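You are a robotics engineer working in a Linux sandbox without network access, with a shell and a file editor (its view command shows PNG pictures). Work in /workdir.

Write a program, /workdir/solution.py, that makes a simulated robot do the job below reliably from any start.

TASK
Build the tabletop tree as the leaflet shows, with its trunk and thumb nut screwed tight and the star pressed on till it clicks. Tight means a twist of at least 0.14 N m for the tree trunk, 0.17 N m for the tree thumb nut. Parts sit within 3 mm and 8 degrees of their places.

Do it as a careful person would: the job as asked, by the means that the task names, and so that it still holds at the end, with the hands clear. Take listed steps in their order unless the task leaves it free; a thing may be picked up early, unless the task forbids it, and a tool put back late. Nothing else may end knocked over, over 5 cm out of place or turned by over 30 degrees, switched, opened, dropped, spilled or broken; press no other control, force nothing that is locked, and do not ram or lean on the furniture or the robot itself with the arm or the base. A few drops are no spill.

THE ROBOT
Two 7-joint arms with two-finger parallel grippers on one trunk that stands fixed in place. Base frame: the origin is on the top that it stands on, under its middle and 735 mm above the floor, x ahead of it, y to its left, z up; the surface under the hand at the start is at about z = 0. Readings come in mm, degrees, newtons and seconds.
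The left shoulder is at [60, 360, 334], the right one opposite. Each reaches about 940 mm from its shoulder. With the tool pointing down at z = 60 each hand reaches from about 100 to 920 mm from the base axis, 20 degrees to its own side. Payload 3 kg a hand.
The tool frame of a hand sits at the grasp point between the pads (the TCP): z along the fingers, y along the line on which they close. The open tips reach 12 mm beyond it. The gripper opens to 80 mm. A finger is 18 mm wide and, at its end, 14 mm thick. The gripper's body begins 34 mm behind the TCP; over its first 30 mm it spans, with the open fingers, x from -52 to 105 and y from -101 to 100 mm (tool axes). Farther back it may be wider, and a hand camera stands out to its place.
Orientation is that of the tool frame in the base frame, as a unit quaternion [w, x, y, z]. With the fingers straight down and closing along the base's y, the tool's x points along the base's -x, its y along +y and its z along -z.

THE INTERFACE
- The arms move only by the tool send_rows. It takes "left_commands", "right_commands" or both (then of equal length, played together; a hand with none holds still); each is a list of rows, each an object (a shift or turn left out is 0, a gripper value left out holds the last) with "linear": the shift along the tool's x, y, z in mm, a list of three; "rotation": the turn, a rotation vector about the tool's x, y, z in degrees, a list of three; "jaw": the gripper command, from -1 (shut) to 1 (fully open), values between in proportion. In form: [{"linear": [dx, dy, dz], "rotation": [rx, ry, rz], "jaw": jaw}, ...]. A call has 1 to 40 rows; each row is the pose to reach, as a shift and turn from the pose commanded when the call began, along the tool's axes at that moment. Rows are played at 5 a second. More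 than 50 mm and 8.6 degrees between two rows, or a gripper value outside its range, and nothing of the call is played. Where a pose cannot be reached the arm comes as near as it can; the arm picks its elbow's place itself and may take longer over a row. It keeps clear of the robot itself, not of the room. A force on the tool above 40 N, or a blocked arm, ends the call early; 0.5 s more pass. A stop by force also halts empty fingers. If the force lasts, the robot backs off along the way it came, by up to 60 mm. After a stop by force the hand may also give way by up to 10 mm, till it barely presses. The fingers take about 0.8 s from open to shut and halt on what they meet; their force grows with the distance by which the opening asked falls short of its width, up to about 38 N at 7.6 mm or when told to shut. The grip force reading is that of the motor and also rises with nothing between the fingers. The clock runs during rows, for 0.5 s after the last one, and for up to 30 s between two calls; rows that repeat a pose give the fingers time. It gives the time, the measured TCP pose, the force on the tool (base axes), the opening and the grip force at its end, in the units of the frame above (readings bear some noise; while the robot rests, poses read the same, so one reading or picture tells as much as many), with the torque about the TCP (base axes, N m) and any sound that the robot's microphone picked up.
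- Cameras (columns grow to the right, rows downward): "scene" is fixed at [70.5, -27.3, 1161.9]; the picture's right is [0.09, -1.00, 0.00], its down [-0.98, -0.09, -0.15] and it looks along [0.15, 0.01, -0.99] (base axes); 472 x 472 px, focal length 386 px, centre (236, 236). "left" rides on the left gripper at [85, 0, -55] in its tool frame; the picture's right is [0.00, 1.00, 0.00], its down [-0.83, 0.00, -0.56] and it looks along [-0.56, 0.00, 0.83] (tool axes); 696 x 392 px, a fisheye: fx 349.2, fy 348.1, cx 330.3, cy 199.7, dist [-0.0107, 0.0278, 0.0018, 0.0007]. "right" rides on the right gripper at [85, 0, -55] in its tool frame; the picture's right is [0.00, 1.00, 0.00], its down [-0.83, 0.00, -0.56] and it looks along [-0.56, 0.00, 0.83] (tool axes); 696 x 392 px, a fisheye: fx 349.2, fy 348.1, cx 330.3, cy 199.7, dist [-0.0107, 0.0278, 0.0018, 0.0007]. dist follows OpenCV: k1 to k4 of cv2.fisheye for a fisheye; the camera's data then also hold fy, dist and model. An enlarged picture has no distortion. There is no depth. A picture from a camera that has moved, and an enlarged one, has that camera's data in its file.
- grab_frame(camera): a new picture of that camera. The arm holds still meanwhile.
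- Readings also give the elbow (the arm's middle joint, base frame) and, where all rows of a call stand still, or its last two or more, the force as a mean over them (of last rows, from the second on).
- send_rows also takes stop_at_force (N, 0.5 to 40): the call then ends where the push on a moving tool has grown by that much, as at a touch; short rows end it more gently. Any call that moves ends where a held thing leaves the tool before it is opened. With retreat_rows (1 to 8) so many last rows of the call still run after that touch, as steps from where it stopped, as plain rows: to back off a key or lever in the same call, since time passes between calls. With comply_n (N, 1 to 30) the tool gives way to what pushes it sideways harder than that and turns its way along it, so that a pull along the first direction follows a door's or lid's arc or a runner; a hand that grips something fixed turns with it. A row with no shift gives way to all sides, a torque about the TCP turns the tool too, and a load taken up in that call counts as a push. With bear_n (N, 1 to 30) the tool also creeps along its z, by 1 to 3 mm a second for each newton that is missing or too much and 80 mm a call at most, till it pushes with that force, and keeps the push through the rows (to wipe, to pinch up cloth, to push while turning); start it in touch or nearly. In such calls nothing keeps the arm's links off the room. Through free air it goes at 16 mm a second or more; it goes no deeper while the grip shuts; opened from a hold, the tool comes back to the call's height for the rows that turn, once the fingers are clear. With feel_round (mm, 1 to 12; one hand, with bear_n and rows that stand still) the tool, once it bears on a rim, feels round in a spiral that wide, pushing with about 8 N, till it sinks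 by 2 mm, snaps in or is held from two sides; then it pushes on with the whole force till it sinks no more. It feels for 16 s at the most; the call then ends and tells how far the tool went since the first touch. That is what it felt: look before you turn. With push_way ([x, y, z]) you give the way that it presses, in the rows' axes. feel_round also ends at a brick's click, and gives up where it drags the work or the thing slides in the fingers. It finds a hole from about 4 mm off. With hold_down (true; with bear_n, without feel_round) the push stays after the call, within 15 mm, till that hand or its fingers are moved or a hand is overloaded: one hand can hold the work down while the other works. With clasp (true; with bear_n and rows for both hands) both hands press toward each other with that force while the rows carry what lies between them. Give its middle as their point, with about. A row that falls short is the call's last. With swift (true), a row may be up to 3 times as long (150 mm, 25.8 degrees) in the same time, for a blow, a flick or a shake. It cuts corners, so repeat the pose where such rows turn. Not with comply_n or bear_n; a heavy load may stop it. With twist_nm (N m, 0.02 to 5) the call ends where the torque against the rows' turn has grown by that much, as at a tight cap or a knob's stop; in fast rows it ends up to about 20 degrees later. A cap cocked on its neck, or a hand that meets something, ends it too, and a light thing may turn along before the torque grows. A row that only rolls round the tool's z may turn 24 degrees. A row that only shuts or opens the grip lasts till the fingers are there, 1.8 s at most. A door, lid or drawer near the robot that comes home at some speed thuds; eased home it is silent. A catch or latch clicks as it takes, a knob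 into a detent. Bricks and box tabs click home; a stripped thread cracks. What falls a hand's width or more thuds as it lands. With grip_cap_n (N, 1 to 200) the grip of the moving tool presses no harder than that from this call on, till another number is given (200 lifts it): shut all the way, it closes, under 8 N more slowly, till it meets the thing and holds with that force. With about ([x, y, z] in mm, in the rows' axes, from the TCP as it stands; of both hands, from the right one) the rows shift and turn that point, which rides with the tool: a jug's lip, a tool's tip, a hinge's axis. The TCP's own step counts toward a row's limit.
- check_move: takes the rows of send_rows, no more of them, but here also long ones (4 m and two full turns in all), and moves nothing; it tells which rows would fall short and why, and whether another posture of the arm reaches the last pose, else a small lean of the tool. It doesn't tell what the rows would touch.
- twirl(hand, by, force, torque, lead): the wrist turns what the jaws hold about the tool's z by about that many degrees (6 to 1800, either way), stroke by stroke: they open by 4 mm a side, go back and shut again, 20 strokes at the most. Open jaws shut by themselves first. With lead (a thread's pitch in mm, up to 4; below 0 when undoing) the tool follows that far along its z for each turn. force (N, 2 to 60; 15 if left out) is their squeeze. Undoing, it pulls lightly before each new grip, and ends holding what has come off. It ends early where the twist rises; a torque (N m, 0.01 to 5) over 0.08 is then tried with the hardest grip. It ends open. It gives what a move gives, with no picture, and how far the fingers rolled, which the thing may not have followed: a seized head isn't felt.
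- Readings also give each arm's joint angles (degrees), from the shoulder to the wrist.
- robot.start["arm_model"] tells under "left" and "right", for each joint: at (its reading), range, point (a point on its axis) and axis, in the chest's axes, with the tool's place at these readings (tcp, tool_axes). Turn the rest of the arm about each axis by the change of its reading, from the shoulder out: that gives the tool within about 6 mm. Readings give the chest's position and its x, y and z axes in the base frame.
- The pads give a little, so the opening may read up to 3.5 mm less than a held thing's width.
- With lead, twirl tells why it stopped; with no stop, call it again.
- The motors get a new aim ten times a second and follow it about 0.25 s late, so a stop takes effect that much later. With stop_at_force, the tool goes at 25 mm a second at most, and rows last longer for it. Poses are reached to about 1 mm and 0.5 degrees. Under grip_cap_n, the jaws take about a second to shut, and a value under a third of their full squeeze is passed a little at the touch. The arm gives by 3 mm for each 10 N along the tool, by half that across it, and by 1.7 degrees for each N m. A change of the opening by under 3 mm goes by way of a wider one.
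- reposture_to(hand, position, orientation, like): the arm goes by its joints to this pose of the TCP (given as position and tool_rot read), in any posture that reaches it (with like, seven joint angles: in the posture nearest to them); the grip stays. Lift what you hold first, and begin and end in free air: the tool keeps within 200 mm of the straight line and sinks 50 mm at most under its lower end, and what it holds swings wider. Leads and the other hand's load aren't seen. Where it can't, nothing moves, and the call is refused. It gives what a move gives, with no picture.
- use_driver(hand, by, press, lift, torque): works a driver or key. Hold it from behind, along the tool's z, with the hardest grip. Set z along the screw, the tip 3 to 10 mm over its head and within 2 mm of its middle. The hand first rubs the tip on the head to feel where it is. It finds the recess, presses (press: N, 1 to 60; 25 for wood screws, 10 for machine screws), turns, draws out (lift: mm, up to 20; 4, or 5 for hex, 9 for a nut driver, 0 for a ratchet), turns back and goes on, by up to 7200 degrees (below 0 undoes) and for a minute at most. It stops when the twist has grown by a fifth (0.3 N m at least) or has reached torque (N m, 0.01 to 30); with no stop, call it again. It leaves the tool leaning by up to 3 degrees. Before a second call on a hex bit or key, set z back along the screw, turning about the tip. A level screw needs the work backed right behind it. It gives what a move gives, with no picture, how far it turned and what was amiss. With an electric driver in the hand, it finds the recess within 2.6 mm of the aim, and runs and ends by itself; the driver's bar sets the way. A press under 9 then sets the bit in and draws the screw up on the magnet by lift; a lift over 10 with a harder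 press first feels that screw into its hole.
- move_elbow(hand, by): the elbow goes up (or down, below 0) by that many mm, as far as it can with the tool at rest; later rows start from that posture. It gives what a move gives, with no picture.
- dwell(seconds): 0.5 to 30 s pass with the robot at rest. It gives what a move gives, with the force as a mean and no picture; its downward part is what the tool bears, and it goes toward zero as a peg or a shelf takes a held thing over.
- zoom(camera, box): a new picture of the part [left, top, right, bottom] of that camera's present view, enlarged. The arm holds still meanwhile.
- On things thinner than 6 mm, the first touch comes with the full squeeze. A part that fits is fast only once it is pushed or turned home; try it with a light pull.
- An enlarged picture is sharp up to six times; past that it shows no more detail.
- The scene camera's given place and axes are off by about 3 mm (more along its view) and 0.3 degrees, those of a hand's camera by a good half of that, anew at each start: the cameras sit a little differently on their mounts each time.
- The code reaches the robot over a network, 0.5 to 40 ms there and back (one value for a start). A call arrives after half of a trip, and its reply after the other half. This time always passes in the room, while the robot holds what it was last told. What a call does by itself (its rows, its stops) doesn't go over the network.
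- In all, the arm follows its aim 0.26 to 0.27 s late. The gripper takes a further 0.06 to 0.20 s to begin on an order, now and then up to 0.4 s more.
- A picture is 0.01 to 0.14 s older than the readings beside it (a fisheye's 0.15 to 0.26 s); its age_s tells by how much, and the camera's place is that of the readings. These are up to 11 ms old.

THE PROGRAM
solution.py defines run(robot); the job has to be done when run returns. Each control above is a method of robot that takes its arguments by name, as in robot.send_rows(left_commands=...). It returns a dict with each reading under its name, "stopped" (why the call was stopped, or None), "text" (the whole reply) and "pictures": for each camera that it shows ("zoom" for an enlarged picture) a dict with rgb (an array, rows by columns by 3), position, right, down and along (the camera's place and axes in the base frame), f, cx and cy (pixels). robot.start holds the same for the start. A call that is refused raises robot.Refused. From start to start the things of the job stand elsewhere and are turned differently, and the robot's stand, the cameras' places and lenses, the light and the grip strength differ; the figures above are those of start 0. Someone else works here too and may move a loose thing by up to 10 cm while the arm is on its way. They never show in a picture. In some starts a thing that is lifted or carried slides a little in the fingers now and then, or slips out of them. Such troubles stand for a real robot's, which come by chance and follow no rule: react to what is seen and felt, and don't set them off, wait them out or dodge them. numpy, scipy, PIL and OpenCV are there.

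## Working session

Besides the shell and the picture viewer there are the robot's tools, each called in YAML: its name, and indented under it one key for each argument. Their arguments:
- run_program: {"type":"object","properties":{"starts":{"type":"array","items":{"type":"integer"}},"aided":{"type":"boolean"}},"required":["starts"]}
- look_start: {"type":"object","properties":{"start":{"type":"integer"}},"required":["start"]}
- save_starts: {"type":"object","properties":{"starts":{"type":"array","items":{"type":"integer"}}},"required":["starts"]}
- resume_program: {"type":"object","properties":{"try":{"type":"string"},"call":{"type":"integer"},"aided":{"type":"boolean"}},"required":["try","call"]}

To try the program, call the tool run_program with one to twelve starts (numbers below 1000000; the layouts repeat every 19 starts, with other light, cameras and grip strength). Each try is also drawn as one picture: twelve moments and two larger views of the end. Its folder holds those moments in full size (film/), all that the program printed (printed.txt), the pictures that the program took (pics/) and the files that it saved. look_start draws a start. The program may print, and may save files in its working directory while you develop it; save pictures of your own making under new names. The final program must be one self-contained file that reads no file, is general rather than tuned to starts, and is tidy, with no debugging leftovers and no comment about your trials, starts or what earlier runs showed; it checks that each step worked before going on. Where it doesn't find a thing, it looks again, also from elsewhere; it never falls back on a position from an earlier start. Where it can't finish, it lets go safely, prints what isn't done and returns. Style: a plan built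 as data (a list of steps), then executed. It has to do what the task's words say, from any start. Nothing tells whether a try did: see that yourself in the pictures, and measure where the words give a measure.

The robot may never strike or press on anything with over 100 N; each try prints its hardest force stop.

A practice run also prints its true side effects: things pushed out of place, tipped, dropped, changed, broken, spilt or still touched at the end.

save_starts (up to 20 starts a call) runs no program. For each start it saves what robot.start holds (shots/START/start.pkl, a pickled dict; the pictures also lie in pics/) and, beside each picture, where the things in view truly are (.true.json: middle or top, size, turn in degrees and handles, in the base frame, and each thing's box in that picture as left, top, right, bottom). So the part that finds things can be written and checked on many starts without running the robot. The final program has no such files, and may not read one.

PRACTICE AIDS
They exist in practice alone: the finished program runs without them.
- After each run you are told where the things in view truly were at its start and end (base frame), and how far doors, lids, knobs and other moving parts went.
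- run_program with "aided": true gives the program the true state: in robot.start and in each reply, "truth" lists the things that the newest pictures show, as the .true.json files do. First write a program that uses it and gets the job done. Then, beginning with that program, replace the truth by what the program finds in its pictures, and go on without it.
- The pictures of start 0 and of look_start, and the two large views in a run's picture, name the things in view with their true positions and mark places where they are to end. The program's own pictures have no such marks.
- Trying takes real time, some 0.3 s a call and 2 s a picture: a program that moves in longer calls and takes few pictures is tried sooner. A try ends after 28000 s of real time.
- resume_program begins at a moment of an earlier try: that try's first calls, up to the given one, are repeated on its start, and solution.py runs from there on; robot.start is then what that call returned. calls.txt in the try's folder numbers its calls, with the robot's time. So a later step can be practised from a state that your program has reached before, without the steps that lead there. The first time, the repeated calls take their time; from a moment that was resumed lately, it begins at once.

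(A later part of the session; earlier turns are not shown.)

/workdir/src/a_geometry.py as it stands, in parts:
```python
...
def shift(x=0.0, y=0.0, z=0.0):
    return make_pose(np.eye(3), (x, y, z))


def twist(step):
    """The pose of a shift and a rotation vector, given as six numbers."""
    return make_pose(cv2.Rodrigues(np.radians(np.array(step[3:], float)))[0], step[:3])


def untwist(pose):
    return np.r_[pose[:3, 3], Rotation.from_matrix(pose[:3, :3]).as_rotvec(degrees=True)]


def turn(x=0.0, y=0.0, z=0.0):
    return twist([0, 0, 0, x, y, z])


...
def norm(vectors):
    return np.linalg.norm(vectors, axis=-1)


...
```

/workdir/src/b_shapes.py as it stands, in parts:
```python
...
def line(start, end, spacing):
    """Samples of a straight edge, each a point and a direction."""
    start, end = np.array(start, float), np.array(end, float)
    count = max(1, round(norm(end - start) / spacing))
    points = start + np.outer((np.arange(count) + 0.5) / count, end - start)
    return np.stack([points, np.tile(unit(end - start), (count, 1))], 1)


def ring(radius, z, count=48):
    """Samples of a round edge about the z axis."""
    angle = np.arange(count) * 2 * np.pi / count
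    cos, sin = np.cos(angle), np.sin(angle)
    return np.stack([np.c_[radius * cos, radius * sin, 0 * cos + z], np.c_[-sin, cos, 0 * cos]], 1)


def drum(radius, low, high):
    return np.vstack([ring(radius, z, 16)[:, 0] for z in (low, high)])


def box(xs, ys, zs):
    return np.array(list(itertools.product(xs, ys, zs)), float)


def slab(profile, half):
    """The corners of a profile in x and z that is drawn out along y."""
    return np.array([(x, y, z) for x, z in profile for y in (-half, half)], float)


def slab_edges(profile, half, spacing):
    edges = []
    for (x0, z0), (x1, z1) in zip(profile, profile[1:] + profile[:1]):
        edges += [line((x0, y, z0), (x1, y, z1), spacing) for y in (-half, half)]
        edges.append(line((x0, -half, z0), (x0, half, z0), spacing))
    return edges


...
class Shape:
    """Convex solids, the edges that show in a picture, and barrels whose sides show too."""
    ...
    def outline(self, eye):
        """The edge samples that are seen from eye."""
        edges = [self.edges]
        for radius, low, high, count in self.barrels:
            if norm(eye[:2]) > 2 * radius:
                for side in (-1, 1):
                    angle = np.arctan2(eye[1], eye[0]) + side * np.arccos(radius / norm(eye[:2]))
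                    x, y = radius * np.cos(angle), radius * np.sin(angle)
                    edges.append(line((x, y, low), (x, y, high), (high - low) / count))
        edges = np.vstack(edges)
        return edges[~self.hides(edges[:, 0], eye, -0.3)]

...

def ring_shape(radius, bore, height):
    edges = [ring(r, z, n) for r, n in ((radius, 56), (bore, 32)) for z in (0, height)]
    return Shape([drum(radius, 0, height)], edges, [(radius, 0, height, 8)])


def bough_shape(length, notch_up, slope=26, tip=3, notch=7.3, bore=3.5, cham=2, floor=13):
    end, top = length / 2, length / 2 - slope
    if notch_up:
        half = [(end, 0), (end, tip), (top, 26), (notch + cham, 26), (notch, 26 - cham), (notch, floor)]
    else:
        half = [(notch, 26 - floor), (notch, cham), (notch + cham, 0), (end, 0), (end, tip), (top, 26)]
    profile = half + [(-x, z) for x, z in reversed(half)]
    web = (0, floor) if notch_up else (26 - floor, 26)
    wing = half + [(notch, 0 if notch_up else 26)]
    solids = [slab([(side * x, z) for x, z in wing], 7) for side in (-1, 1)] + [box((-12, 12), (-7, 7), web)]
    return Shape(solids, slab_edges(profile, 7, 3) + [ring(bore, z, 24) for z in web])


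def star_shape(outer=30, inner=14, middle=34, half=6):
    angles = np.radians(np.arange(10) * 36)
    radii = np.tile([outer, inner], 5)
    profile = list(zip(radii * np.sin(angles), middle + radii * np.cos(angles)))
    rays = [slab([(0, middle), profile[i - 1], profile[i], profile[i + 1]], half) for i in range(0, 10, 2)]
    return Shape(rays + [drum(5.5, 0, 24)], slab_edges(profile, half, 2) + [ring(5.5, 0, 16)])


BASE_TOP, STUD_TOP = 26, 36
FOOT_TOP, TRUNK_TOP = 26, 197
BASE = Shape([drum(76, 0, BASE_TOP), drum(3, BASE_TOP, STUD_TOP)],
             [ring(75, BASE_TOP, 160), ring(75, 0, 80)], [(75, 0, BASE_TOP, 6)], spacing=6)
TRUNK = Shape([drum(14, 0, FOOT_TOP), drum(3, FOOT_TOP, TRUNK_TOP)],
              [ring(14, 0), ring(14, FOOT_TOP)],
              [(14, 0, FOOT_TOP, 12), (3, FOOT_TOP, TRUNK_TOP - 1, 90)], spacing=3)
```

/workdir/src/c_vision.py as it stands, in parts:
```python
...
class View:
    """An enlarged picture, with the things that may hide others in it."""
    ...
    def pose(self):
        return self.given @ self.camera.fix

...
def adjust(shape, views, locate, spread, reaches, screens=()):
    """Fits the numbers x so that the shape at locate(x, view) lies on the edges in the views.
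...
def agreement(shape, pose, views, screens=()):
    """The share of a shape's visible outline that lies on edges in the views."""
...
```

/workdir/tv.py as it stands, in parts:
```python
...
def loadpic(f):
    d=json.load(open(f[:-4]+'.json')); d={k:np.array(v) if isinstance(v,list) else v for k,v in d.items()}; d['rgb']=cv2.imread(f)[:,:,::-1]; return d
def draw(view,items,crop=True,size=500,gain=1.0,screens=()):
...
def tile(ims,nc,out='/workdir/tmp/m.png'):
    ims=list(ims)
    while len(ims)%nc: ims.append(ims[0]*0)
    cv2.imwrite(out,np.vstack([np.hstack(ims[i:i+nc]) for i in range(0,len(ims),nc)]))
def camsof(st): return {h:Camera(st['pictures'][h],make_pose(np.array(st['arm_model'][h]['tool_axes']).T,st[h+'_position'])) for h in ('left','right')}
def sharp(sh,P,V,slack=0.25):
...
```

View /workdir/tmp/m.png

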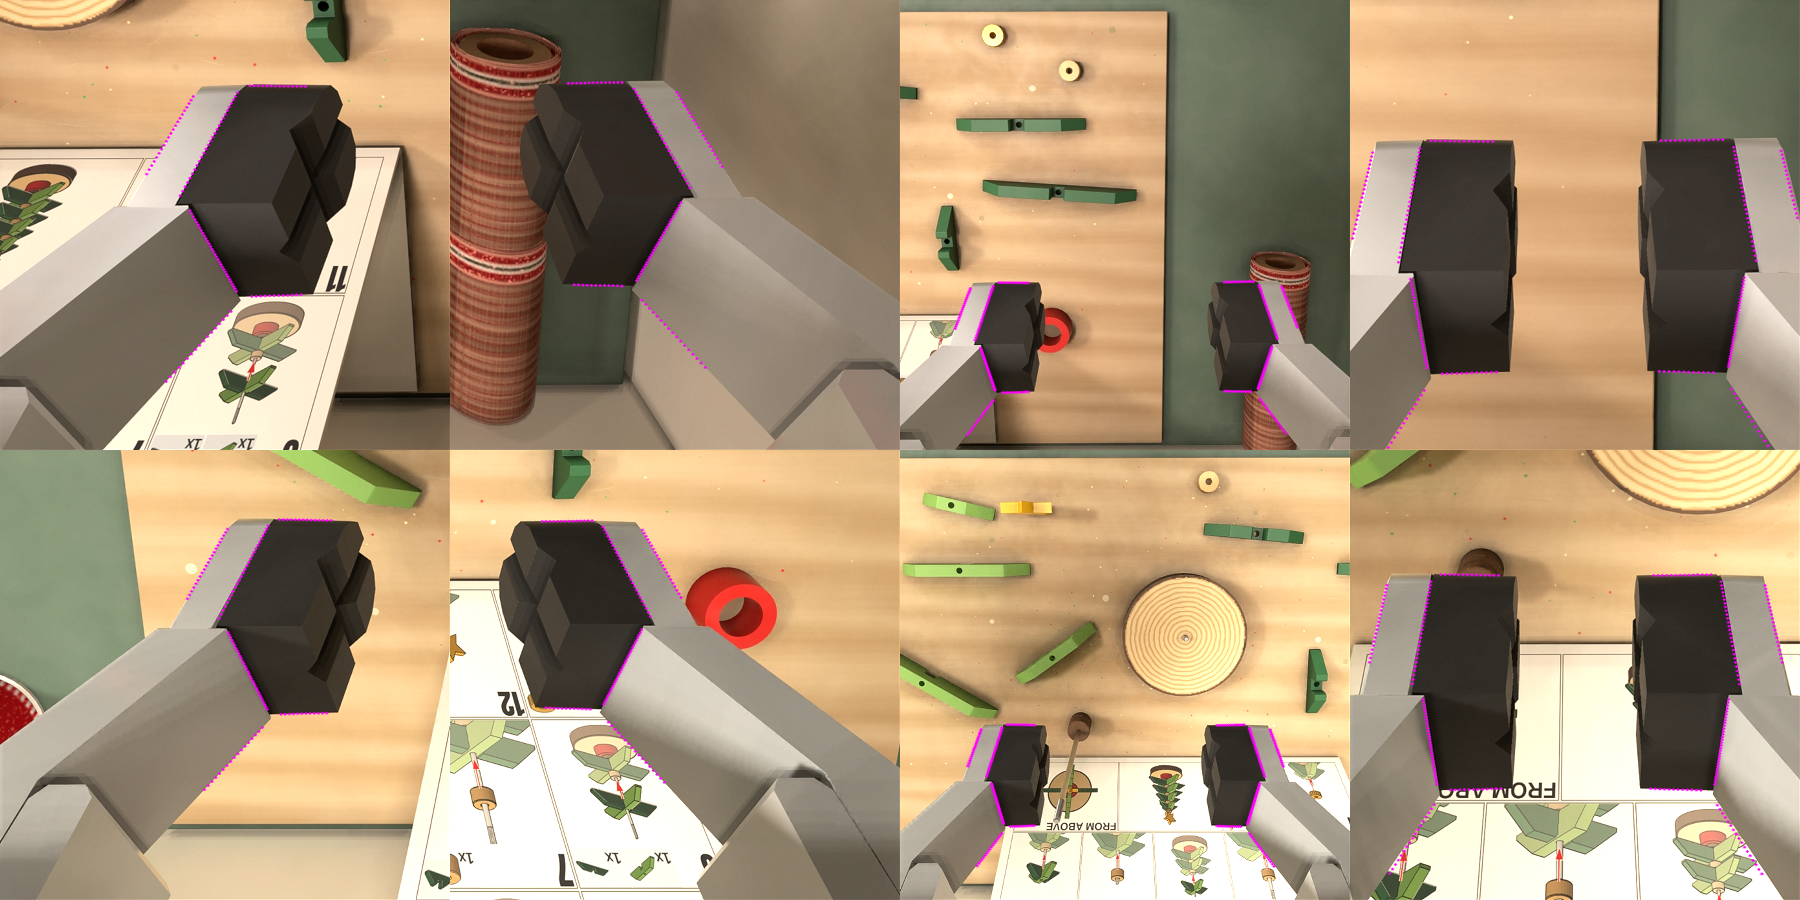

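```bash
cd /workdir && python - <<'E'
s=open('src/b_shapes.py').read()
a=s.index('def bough_shape'); b=s.index('def star_shape')
s=s[:a]+'''def bough_shape(length, notch_up):
    slope = [(length / 2, 0), (length / 2, 3.2), (length / 2 - 26, 26)]
    if notch_up:
        half, web = slope + [(9.4, 26), (7.4, 24), (7.4, 13)], (0, 13)
    else:
        half, web = [(7.4, 13), (7.4, 2), (9.4, 0)] + slope, (13, 26)
    profile = half + [(-x, z) for x, z in reversed(half)]
    wings = [slab([(side * x, z) for x, z in half + [(7.4, 2 * web[0])]], 7) for side in (-1, 1)]
    edges = slab_edges(profile, 7, 3) + [ring(3.5, z, 24) for z in web]
    return Shape(wings + [box((-12, 12), (-7, 7), web)], edges)


'''+s[b:]
s+='''PAD_EDGES = np.array([
    [(8.9, 1.5, 8.8), (8.9, 8.5, 8.85)], [(8.9, 9.25, 8), (8.9, 9.35, -5.4)],
    [(-8.6, 1, -6.1), (-8.6, 7, -6.25)], [(8.9, 14.05, 7.6), (8.9, 14.1, -2.9)],
    [(8.15, 8.2, -6.2), (-7.85, 8.2, -6.2)], [(-8.6, 8.25, -7.7), (-8.6, 12.05, -15.2)]])
FINGER = [box((-9, 9), (0, 14.5), (-7, 11)),
          np.vstack([box((-9, 9), (7.5, 16), [-7]), box((-10.5, 10.5), (14, 27), (-24, -36))])]


def finger_solids(gap):
    return [(solid + (0, gap / 2, 0)) * (1, side, 1) for solid in FINGER for side in (-1, 1)]


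def pad_edges(gap):
    return [line(*((edge + (0, gap / 2, 0)) * (1, side, 1)), 0.5) for edge in PAD_EDGES for side in (-1, 1)]


'''
open('src/b_shapes.py','w').write(s)
E
cat >> tv.py <<'E'
class Fake(Shape):
    def __init__(s,e): s.edges=np.vstack(e); s.planes=[]; s.barrels=(); s.middle=np.zeros(3)
def load15(s):
    recs,st=pickle.load(open(f'/workdir/runs/015_start{s}/recs.pkl','rb')); C=camsof(st)
    for h in C:
        V=[View(r['pic'],C[h]) for r in recs if r['tag']=='finger' and r['hand']==h][:2]
        x=adjust(Fake(pad_edges(80)),V,lambda x,v: v.pose@inv(twist(x))@inv(v.pose)@v.tool,[2,2,2,.1,.1,.3],[4,3,2,1,.6,.4,.3]); C[h].fix=twist(x)
    return lambda tag,h:[View(r['pic'],C[h]) for r in recs if r['tag']==tag and r['hand']==h]
E
cat > tmp/c4.py <<'E'
exec(open('/workdir/tv.py').read())
for s in (0,19,38):
    G=load15(s)
    for h,P0,up in (('left',shift(290,105,9)@turn(z=-90),True),('right',shift(290,-425,9)@turn(z=-90),False)):
        sh=bough_shape(155,up); print(s,h,*[untwist(inv(P0)@fit(sh,P0,[v],[3,3,3,.3,.3,2],4))[[0,1,2,5]].round(1) for v in G('bough',h)])
G=load15(19); ims=[]
for tag,h,sh,P0 in (('nut/star','left',ring_shape(12.5,3,10),shift(188,79,9)),('nut/star','right',star_shape(),shift(220,-340,9)@turn(z=-90)),('bead/short','left',ring_shape(12,3.6,14),shift(228,166,9)),('bead/short','right',bough_shape(85,False),shift(216,-429,9)@turn(z=77)),('collar/trunk','left',ring_shape(26,15,20),shift(557,133,9)),('collar/trunk','right',TRUNK,shift(490,-290,9))):
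    V=G(tag,h); P=fit(sh,P0,V,[3,3,1,.1,.1,2]); print(tag,h,untwist(inv(P0)@P),agreement(sh,P,V))
    ims+=[draw(v,[(sh,P)],size=450,gain=1.3,crop=sh is not TRUNK) for v in V]
tile(ims,4)
E
python tmp/c4.py
```

```text
0 left [ 0.4  0.8  0.5 -0.1] [ 0.4  0.4  0.  -0.1] [ 0.5  0.4  0.2 -0.1] [-0.5  1.3 -0.7 -0.2] [ 0.2  2.3  0.2 -0.2]
0 right [-0.2  1.2  0.  -0. ] [-1.5  0.7 -0.1 -0.1] [-1.3  0.6 -0.1 -0.1] [ 1.   0.3  0.1 -0. ] [0.9 1.3 0.1 0. ]
19 left [ 0.5 -0.4  0.3 -0.1] [-0.1 -0.6 -0.1 -0.1] [-0.6 -0.8  0.1 -0.1] [ 0.   0.1 -0.6 -0. ] [ 0.8  0.5 -0.6  0. ]
19 right [ 0.3  0.9  0.7 -0. ] [ 0.3  0.9  0.2 -0.1] [ 0.1  1.2  0.3 -0.1] [-0.5  0.7  0.2 -0.1] [ 0.   0.8  0.5 -0.1]
38 left [ 0.3  0.4 -0.3  0. ] [1.2 0.2 0.1 0.1] [1.2 0.  0.1 0. ] [-1.  -0.1 -0.3  0. ] [-1.   0.7 -0.5  0. ]
38 right [0.3 0.1 0.7 0. ] [-0.7  0.6  0.2  0. ] [-0.8  0.5  0.2  0. ] [-0.2 -0.8  0.5  0. ] [-0.1 -0.7  0.4 -0. ]
nut/star left [ 0.48 -0.79 -0.21  0.    0.    0.  ] 0.5550504170092962
nut/star right [ 0.    0.65 -1.29  0.03 -0.01 -0.05] 0.7828655138325089
bead/short left [ 0.08 -0.23 -1.05  0.   -0.01  0.  ] 0.8072560228562343
bead/short right [-0.34 -0.62 -0.26  0.    0.01 -0.13] 0.8489135977413291
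collar/trunk left [-0.71 -0.65 -0.16  0.    0.    0.  ] 0.5110764779872892
collar/trunk right [ 1.1  0.   0.   0.  -0.   0. ] 0.6833959661632928
```

View /workdir/tmp/m.png

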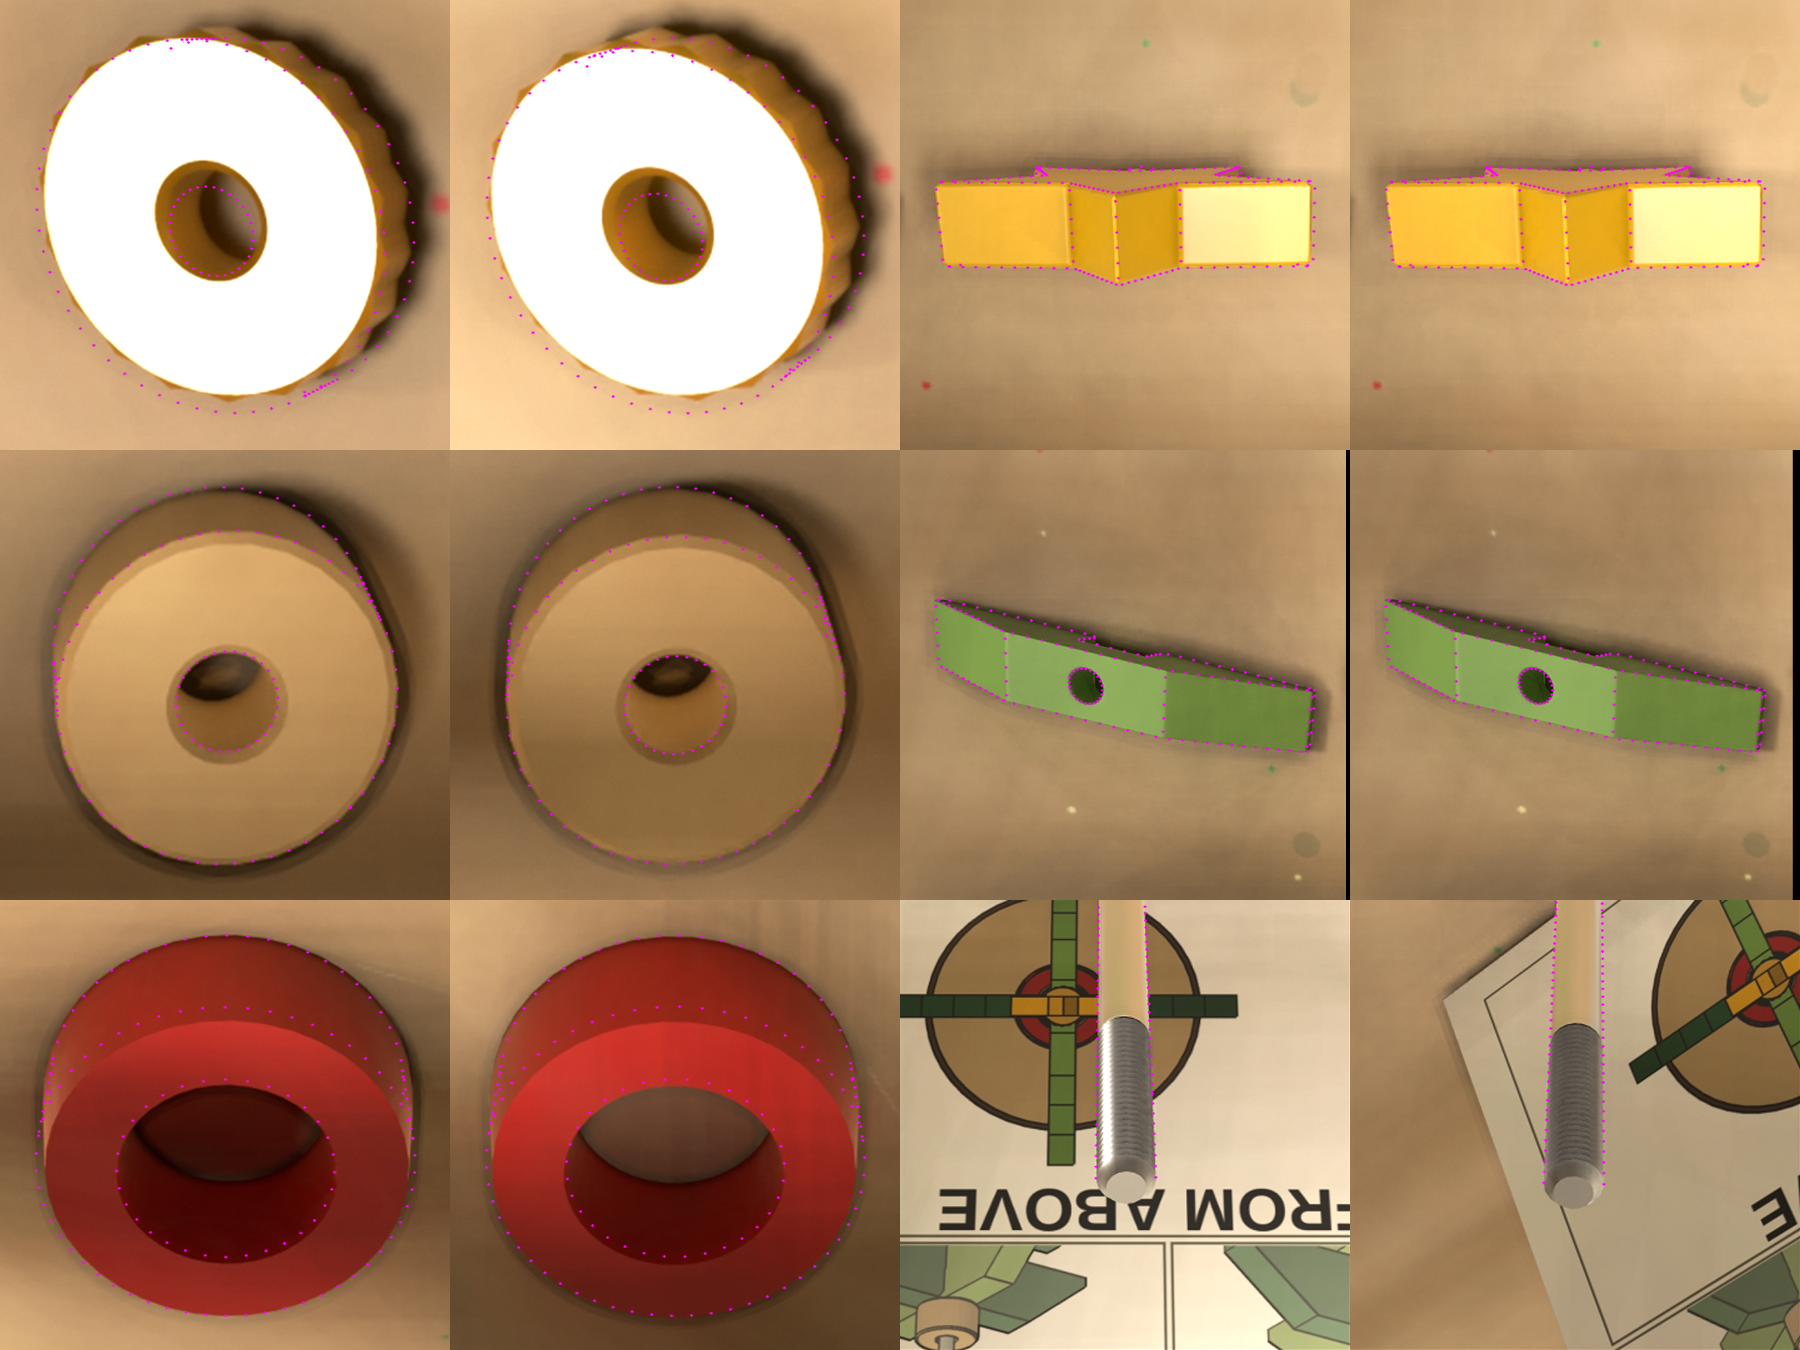

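```bash
cd /workdir && grep -A2 send_rows runs/015_start19/log.txt | grep -v zoom | cut -c1-230 | sed -n 22,75p
```

```text
30 send_rows 11.5 | 
     left [343.8, 102.7, 166.3] yp [-0.3 25.2] el [123.5, 309.4, 649.5] q [15.1, -0.3, 21.5, 144.3, 17.1, 58.1, 24.4] F [0.5, -0.3, 0.2] gap 80.1
     right [345.2, -423.8, 164.4] yp [ 0.5 25.1] el [77.2, -369.0, 662.0] q [-6.3, -12.0, -4.2, 157.8, -6.0, 59.1, -6.5] F [0.9, -0.5, 1.7] gap 79.9
--
40 send_rows 15.1 | 
     left [289.8, 122.2, 162.7] yp [-62.2  11.5] el [40.2, 329.3, 659.5] q [23.9, -14.7, 24.7, 160.6, 4.7, 44.2, -18.5] F [-0.2, 0.2, 0.2] gap 80.1
     right [296.0, -440.3, 164.3] yp [54.5 13.3] el [-88.7, -546.2, 560.6] q [34.0, -52.7, -58.9, 173.8, -61.4, 68.2, -23.9] F [-0.3, 0.6, 0.0] gap 79.9
--
48 send_rows 17.5 | 
     left [276.4, 93.6, 250.4] yp [-88.   17.8] el [-3.9, 357.0, 652.8] q [29.8, -22.9, 25.6, 151.5, -0.7, 63.9, -35.1] F [-1.2, 0.4, -0.4] gap 80.1
     right [284.0, -416.4, 236.2] yp [79.1 17.9] el [-101.7, -619.2, 448.2] q [46.4, -78.9, -49.5, 173.8, -59.8, 97.0, -37.5] F [0.0, 0.0, -0.4] gap 79.9
--
59 send_rows 23.0 | 
     left [311.3, 141.7, 175.8] yp [60.2  4.9] el [-18.0, 322.2, 651.2] q [8.6, -24.7, 36.7, 166.6, 33.0, 37.0, 75.9] F [0.2, 0.2, 0.0] gap 80.1
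     right [311.2, -463.9, 176.2] yp [-60.3   5. ] el [-122.8, -527.1, 545.4] q [25.2, -54.5, -63.9, 171.1, -53.1, 60.1, 73.3] F [0.5, 0.4, 1.1] gap 79.9
--
66 send_rows 25.4 | 
     left [244.8, 103.9, 256.6] yp [39.8  2.5] el [-111.3, 374.1, 611.6] q [20.9, -43.2, 34.2, 163.7, 29.9, 58.4, 70.1] F [0.4, 0.9, 0.0] gap 80.1
     right [260.6, -432.0, 237.9] yp [-44.6   3.1] el [-165.1, -597.3, 328.7] q [34.5, -98.7, -59.3, 173.9, -57.2, 103.0, 74.3] F [0.7, 0.0, -0.5] gap 79.9
--
72 send_rows 28.1 | 
     left [330.0, 298.4, 327.1] yp [-0.3 -0.2] el [-135.4, 399.2, 591.7] q [11.8, -52.6, 0.6, 163.2, 1.1, 69.0, 11.5] F [-0.1, -0.4, 0.0] gap 80.1
     right [329.5, -301.5, 329.9] yp [0.2 0. ] el [7.4, -649.2, 472.6] q [68.9, -75.0, -44.3, 158.9, -42.4, 90.6, 54.0] F [-0.6, -0.3, -0.3] gap 79.9
75 send_rows 29.8 | 
     left [251.1, 141.2, 170.4] yp [0.1 7.3] el [-18.8, 372.7, 650.5] q [30.2, -26.9, 20.5, 170.7, 21.5, 42.1, 31.4] F [-0.7, -0.5, -0.3] gap 80.1
     right [278.2, -324.3, 206.4] yp [-0.2  6.7] el [-26.6, -672.4, 379.0] q [61.1, -88.0, -65.5, 173.8, -59.8, 94.1, 55.9] F [0.5, -0.8, -0.3] gap 79.9
--
82 send_rows 31.6 | 
     left [244.8, 137.5, 168.0] yp [-6.9  5.2] el [-23.5, 374.5, 650.5] q [32.4, -27.5, 21.1, 172.0, 20.9, 39.8, 27.2] F [0.6, -0.6, 0.6] gap 80.1
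     right [278.1, -324.0, 206.5] yp [-0.2  6.7] el [-26.6, -672.4, 379.0] q [61.2, -88.0, -65.5, 173.8, -59.7, 94.1, 56.0] F [0.2, 0.5, 0.0] gap 79.9
--
88 send_rows 33.5 | 
     left [248.7, 147.6, 148.7] yp [-4.8  7.2] el [0.5, 362.9, 655.2] q [30.9, -23.1, 20.0, 172.3, 21.4, 36.8, 26.3] F [-0.4, -0.2, -0.2] gap 80.1
     right [278.1, -323.9, 206.6] yp [-0.2  6.7] el [-26.6, -672.4, 379.0] q [61.2, -88.0, -65.4, 173.8, -59.7, 94.1, 56.0] F [0.7, 0.3, -0.2] gap 79.9
--
96 send_rows 35.4 | 
     left [244.8, 152.2, 146.5] yp [-10.9   4.8] el [-34.9, 345.9, 644.4] q [20.3, -27.1, 35.6, 173.8, 32.2, 36.9, 14.1] F [-0.1, -0.1, 0.3] gap 80.1
     right [278.2, -324.1, 206.6] yp [-0.2  6.8] el [-26.6, -672.4, 379.0] q [61.2, -88.0, -65.5, 173.8, -59.7, 94.1, 56.0] F [0.2, -0.6, 0.4] gap 79.9
--
104 send_rows 38.2 | 
     left [332.4, 300.6, 330.9] yp [-0.3 -0.3] el [-146.8, 297.5, 579.1] q [-9.6, -55.1, 19.6, 161.9, 16.9, 72.0, -3.8] F [-0.8, -0.7, 0.0] gap 80.1
     right [330.0, -300.4, 331.0] yp [0. 0.] el [34.7, -668.1, 446.4] q [74.2, -79.7, -46.5, 158.0, -45.7, 95.1, 58.3] F [-0.2, 0.1, 0.0] gap 79.9
106 send_rows 40.3 | 
     left [511.9, 134.1, 152.4] yp [0.2 0.3] el [206.1, 347.2, 625.5] q [-18.4, 13.7, 43.9, 135.8, -16.4, 35.7, 38.5] F [0.4, 0.6, -0.5] gap 80.1
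     right [478.6, -292.1, 279.9] yp [-0.1  0. ] el [143.8, -631.8, 491.7] q [91.1, -65.6, -69.8, 140.4, -59.4, 83.3, 54.2] F [-0.4, -0.7, 0.6] gap 79.9
--
114 send_rows 42.9 | 
     left [521.6, 103.1, 155.4] yp [40.   0.1] el [216.5, 330.8, 619.6] q [-8.5, 15.6, 37.1, 131.3, -15.4, 37.2, 79.9] F [-1.0, -0.2, 0.2] gap 80.1
     right [483.2, -282.2, 280.7] yp [-39.9  -0.1] el [138.4, -610.7, 528.2] q [90.1, -57.4, -69.9, 139.9, -54.4, 77.2, 91.6] F [0.4, 0.7, 0.4] gap 79.9
```

```bash
cd /workdir
python - <<'E'
s=open('src/b_shapes.py').read()
s=s.replace('''        for radius, low, high, count in self.barrels:
            if norm(eye[:2]) > 2 * radius:
                for side in (-1, 1):
                    angle = np.arctan2(eye[1], eye[0]) + side * np.arccos(radius / norm(eye[:2]))
                    x, y = radius * np.cos(angle), radius * np.sin(angle)
                    edges.append(line((x, y, low), (x, y, high), (high - low) / count))
''','''        for ends, count in self.barrels:
            if norm(eye[:2]) > 2 * ends[0][0]:
                for side in (-1, 1):
                    angle = np.arctan2(eye[1], eye[0]) + side * np.arccos(ends[0][0] / norm(eye[:2]))
                    start, end = [(r * np.cos(angle), r * np.sin(angle), z) for r, z in ends[::-side]]
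                    edges.append(line(start, end, (ends[1][1] - ends[0][1]) / count))
''')
a=s.index('def ring_shape'); b=s.index('def bough_shape')
s=s[:a]+'''def turned_shape(low, high, *rings):
    """A round part whose side runs from low to high, with further rings; each is a radius and a height."""
    edges = [ring(radius, z) for radius, z in (low, high, *rings)]
    return Shape([np.vstack([ring(*end, 16)[:, 0] for end in (low, high)])], edges, [((low, high), 8)])


'''+s[b:]
s=s.replace("[(75, 0, BASE_TOP, 6)]","[(((75, 0), (75, BASE_TOP)), 6)]").replace("[(14, 0, FOOT_TOP, 12), (3, FOOT_TOP, TRUNK_TOP - 1, 90)]","[(((14, 0), (14, FOOT_TOP)), 12), (((3, FOOT_TOP), (3, TRUNK_TOP - 1)), 90)]")
open('src/b_shapes.py','w').write(s)
E
cat > tmp/c5.py <<'E'
exec(open('/workdir/tv.py').read())
surface=lambda c,s:c
Gs=[load15(s) for s in (0,19,38)]
FIX0={h:Gs[0]('bough',h)[0].camera for h in ('left','right')}
def old(n,h): return View(loadpic(f'runs/004_start0/pics/{n}_zoom.png'),FIX0[h])
def tune(name,make,p,sets,P0,spread,steps=(.3,.15)):
    def val(p,Ps): sh=make(*p); return np.mean([sharp(sh,P,V,.15) for P,V in zip(Ps,sets)])
    Ps=[P0]*len(sets)
    for st in (steps[0],steps[0],steps[1],steps[1]):
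        Ps=[fit(make(*p),P,V,spread,1.5) for P,V in zip(Ps,sets)]
        for i in range(len(p)):
            p[i]=max((p[i]+k*st for k in (0,-1,1,-2,2)),key=lambda v:val(p[:i]+[v]+p[i+1:],Ps))
    print(name,np.round(p,2),round(val(p,Ps),2),[untwist(inv(P0)@P)[:3] for P in Ps])
    return [draw(sets[i][0],[(make(*p),Ps[i])],size=400,gain=1.3) for i in (0,-1)]
ims=[]; sp=[2,2,1,.1,.1,1]
ims+=tune('nut',lambda a,b,c,d:turned_shape((a,.6),(a,9.4),(b,10),(c,10),(d,9.3)),[12.2,11.7,3.9,3.1],[G('nut/star','left') for G in Gs]+[[old('033','left')]],shift(188,79,9),sp)
ims+=tune('bead',lambda a,b,c,d:turned_shape((a,.8),(a,13.2),(b,14),(c,14),(d,13.2)),[12,11.2,4.2,3.5],[G('bead/short','left') for G in Gs],shift(228,166,9),sp)
ims+=tune('collar',lambda a,b,c:turned_shape((a,0),(b,20),(c,20)),[26,24.5,15],[G('collar/trunk','left') for G in Gs],shift(557,133,9),sp)
ims+=tune('star',lambda a,b,c:star_shape(a,b,34,c),[30,14,6],[G('nut/star','right') for G in Gs]+[[old('021','right')]],shift(220,-340,9)@turn(z=-90),[2,2,2,.2,.2,2])
def tr(a,b,c,d,e): return Shape([drum(14,0,26),drum(3,26,197-b)],[ring(a,197,24),ring(c,197-b,32),ring(d,26),ring(14,0)],[(((14,0),(14,26)),12),(((e,26),(e,164)),60),(((c,164),(c,196)),40)])
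ims+=tune('trunk',tr,[2,1,3,13.5,3],[G('collar/trunk','right') for G in Gs]+[[old('005','right'),old('004','right')]],shift(490,-290,9),[2,2,1,.1,.1,.1],(.2,.1))
v=old('014','right'); ims.append(draw(v,[(Shape([drum(3,26,34.5)],[ring(2,36,24),ring(3,34.5,32),ring(3,26)],[(((3,26),(3,34.5)),12)]),shift(370,-160,9))],size=400))
tile(ims,4)
E
python tmp/c5.py
```

```text
nut [11.9  11.85  4.05  3.4 ] 0.65 [array([ 0.76, -0.42, -0.27]), array([-0.25, -0.72,  0.03]), array([ 0.6 , -0.16, -0.  ]), array([-0.27, -0.14,  3.15])]
bead [12.   11.95  3.6   3.5 ] 0.66 [array([ 0.99, -0.15,  0.23]), array([ 0.09, -0.23, -0.74]), array([ 0.71, -0.02, -0.42])]
collar [26.9  24.95 15.15] 0.61 [array([ 0.82, -0.31,  1.28]), array([-0.19, -0.41,  0.76]), array([-0.6 ,  0.09,  2.26])]
star [30.  13.4  6. ] 0.65 [array([-0.13,  1.75, -3.36]), array([ 0.38,  0.79, -3.21]), array([ 0.07, -0.06, -2.81]), array([ 1.43, -2.82, -1.53])]
trunk [ 1.9  1.5  2.9 13.8  2.9] 0.6 [array([-0.25,  0.41,  1.83]), array([ 0.98, -0.03, -0.18]), array([-0.49,  0.35,  1.02]), array([ 0.89, -0.34,  0.95])]
```

View /workdir/tmp/m.png

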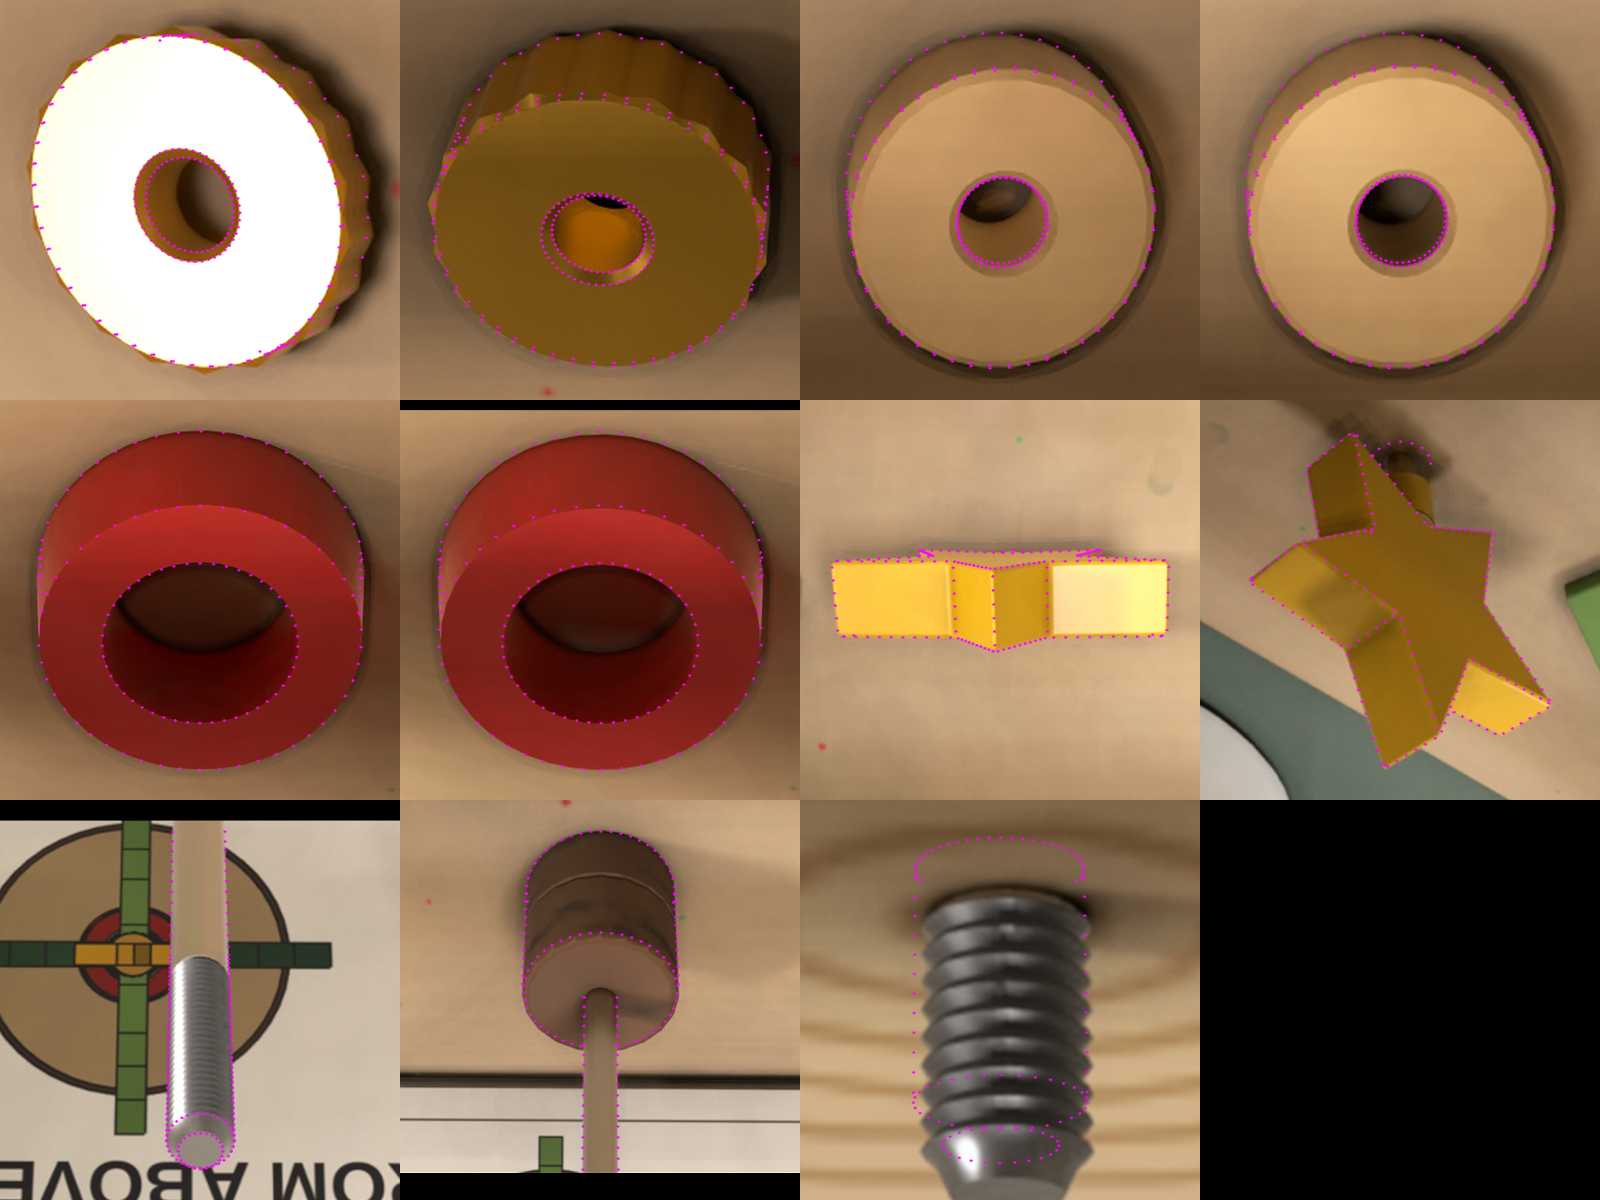

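```bash
cd /workdir && python - <<'E'
s=open('tmp/c5.py').read()
s=s[:s.index('ims=[]')]+'''ims=[]; sp=[2,2,.01,.1,.1,1]
ims+=tune('nut',lambda b,c:turned_shape((12.2,.6),(12.2,9.4),(b,10),(c,10)),[11.7,3.9],[G('nut/star','left') for G in Gs],shift(188,79,9),sp)
ims+=tune('bead',lambda a,c:turned_shape((a,.8),(a,13.2),(11.2,14),(4.3,14),(c,13.2)),[12,3.5],[G('bead/short','left') for G in Gs],shift(228,166,9),sp)
ims+=tune('collar',lambda b,c:turned_shape((26,0),(b,20),(c,20)),[24.5,15],[G('collar/trunk','left') for G in Gs],shift(557,133,9),sp)
ims+=tune('star',lambda a,b,c,m:star_shape(a,b,m,c),[29.5,13.3,5.9,34],[G('nut/star','right') for G in Gs]+[[old('021','right')]],shift(220,-340,9)@turn(z=-90),[2,2,.01,.2,.2,2],(.2,.1))
im=cv2.imread('runs/004_start0/pics/021_zoom.png')[170:330,250:410]; ims.append(cv2.resize(np.clip(im*2.,0,255).astype(np.uint8),(400,400),interpolation=cv2.INTER_CUBIC))
im=cv2.imread('runs/004_start0/pics/040_zoom.png')[110:210,340:440]; ims.append(cv2.resize(np.clip(im*1.3,0,255).astype(np.uint8),(400,400),interpolation=cv2.INTER_CUBIC))
tile(ims[4:],3)
'''
exec(s)
E
```

```text
nut [11.85  4.05] 0.64 [array([ 0.71, -0.27,  0.  ]), array([-0.27, -0.68,  0.  ]), array([ 0.58, -0.12,  0.  ])]
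bead [12.   3.5] 0.53 [array([ 1.17, -0.11,  0.  ]), array([-0.03, -0.23, -0.  ]), array([ 0.7 , -0.01, -0.  ])]
collar [24.95 15.15] 0.41 [array([ 1.52, -0.01,  0.  ]), array([ 0.3 , -0.19,  0.  ]), array([1.21, 0.14, 0.  ])]
star [29.6 13.3  5.9 34. ] 0.65 [array([-0.32,  1.44,  0.  ]), array([0.03, 0.46, 0.  ]), array([-0.35, -0.35,  0.  ]), array([ 0.09, -1.61,  0.  ])]
```

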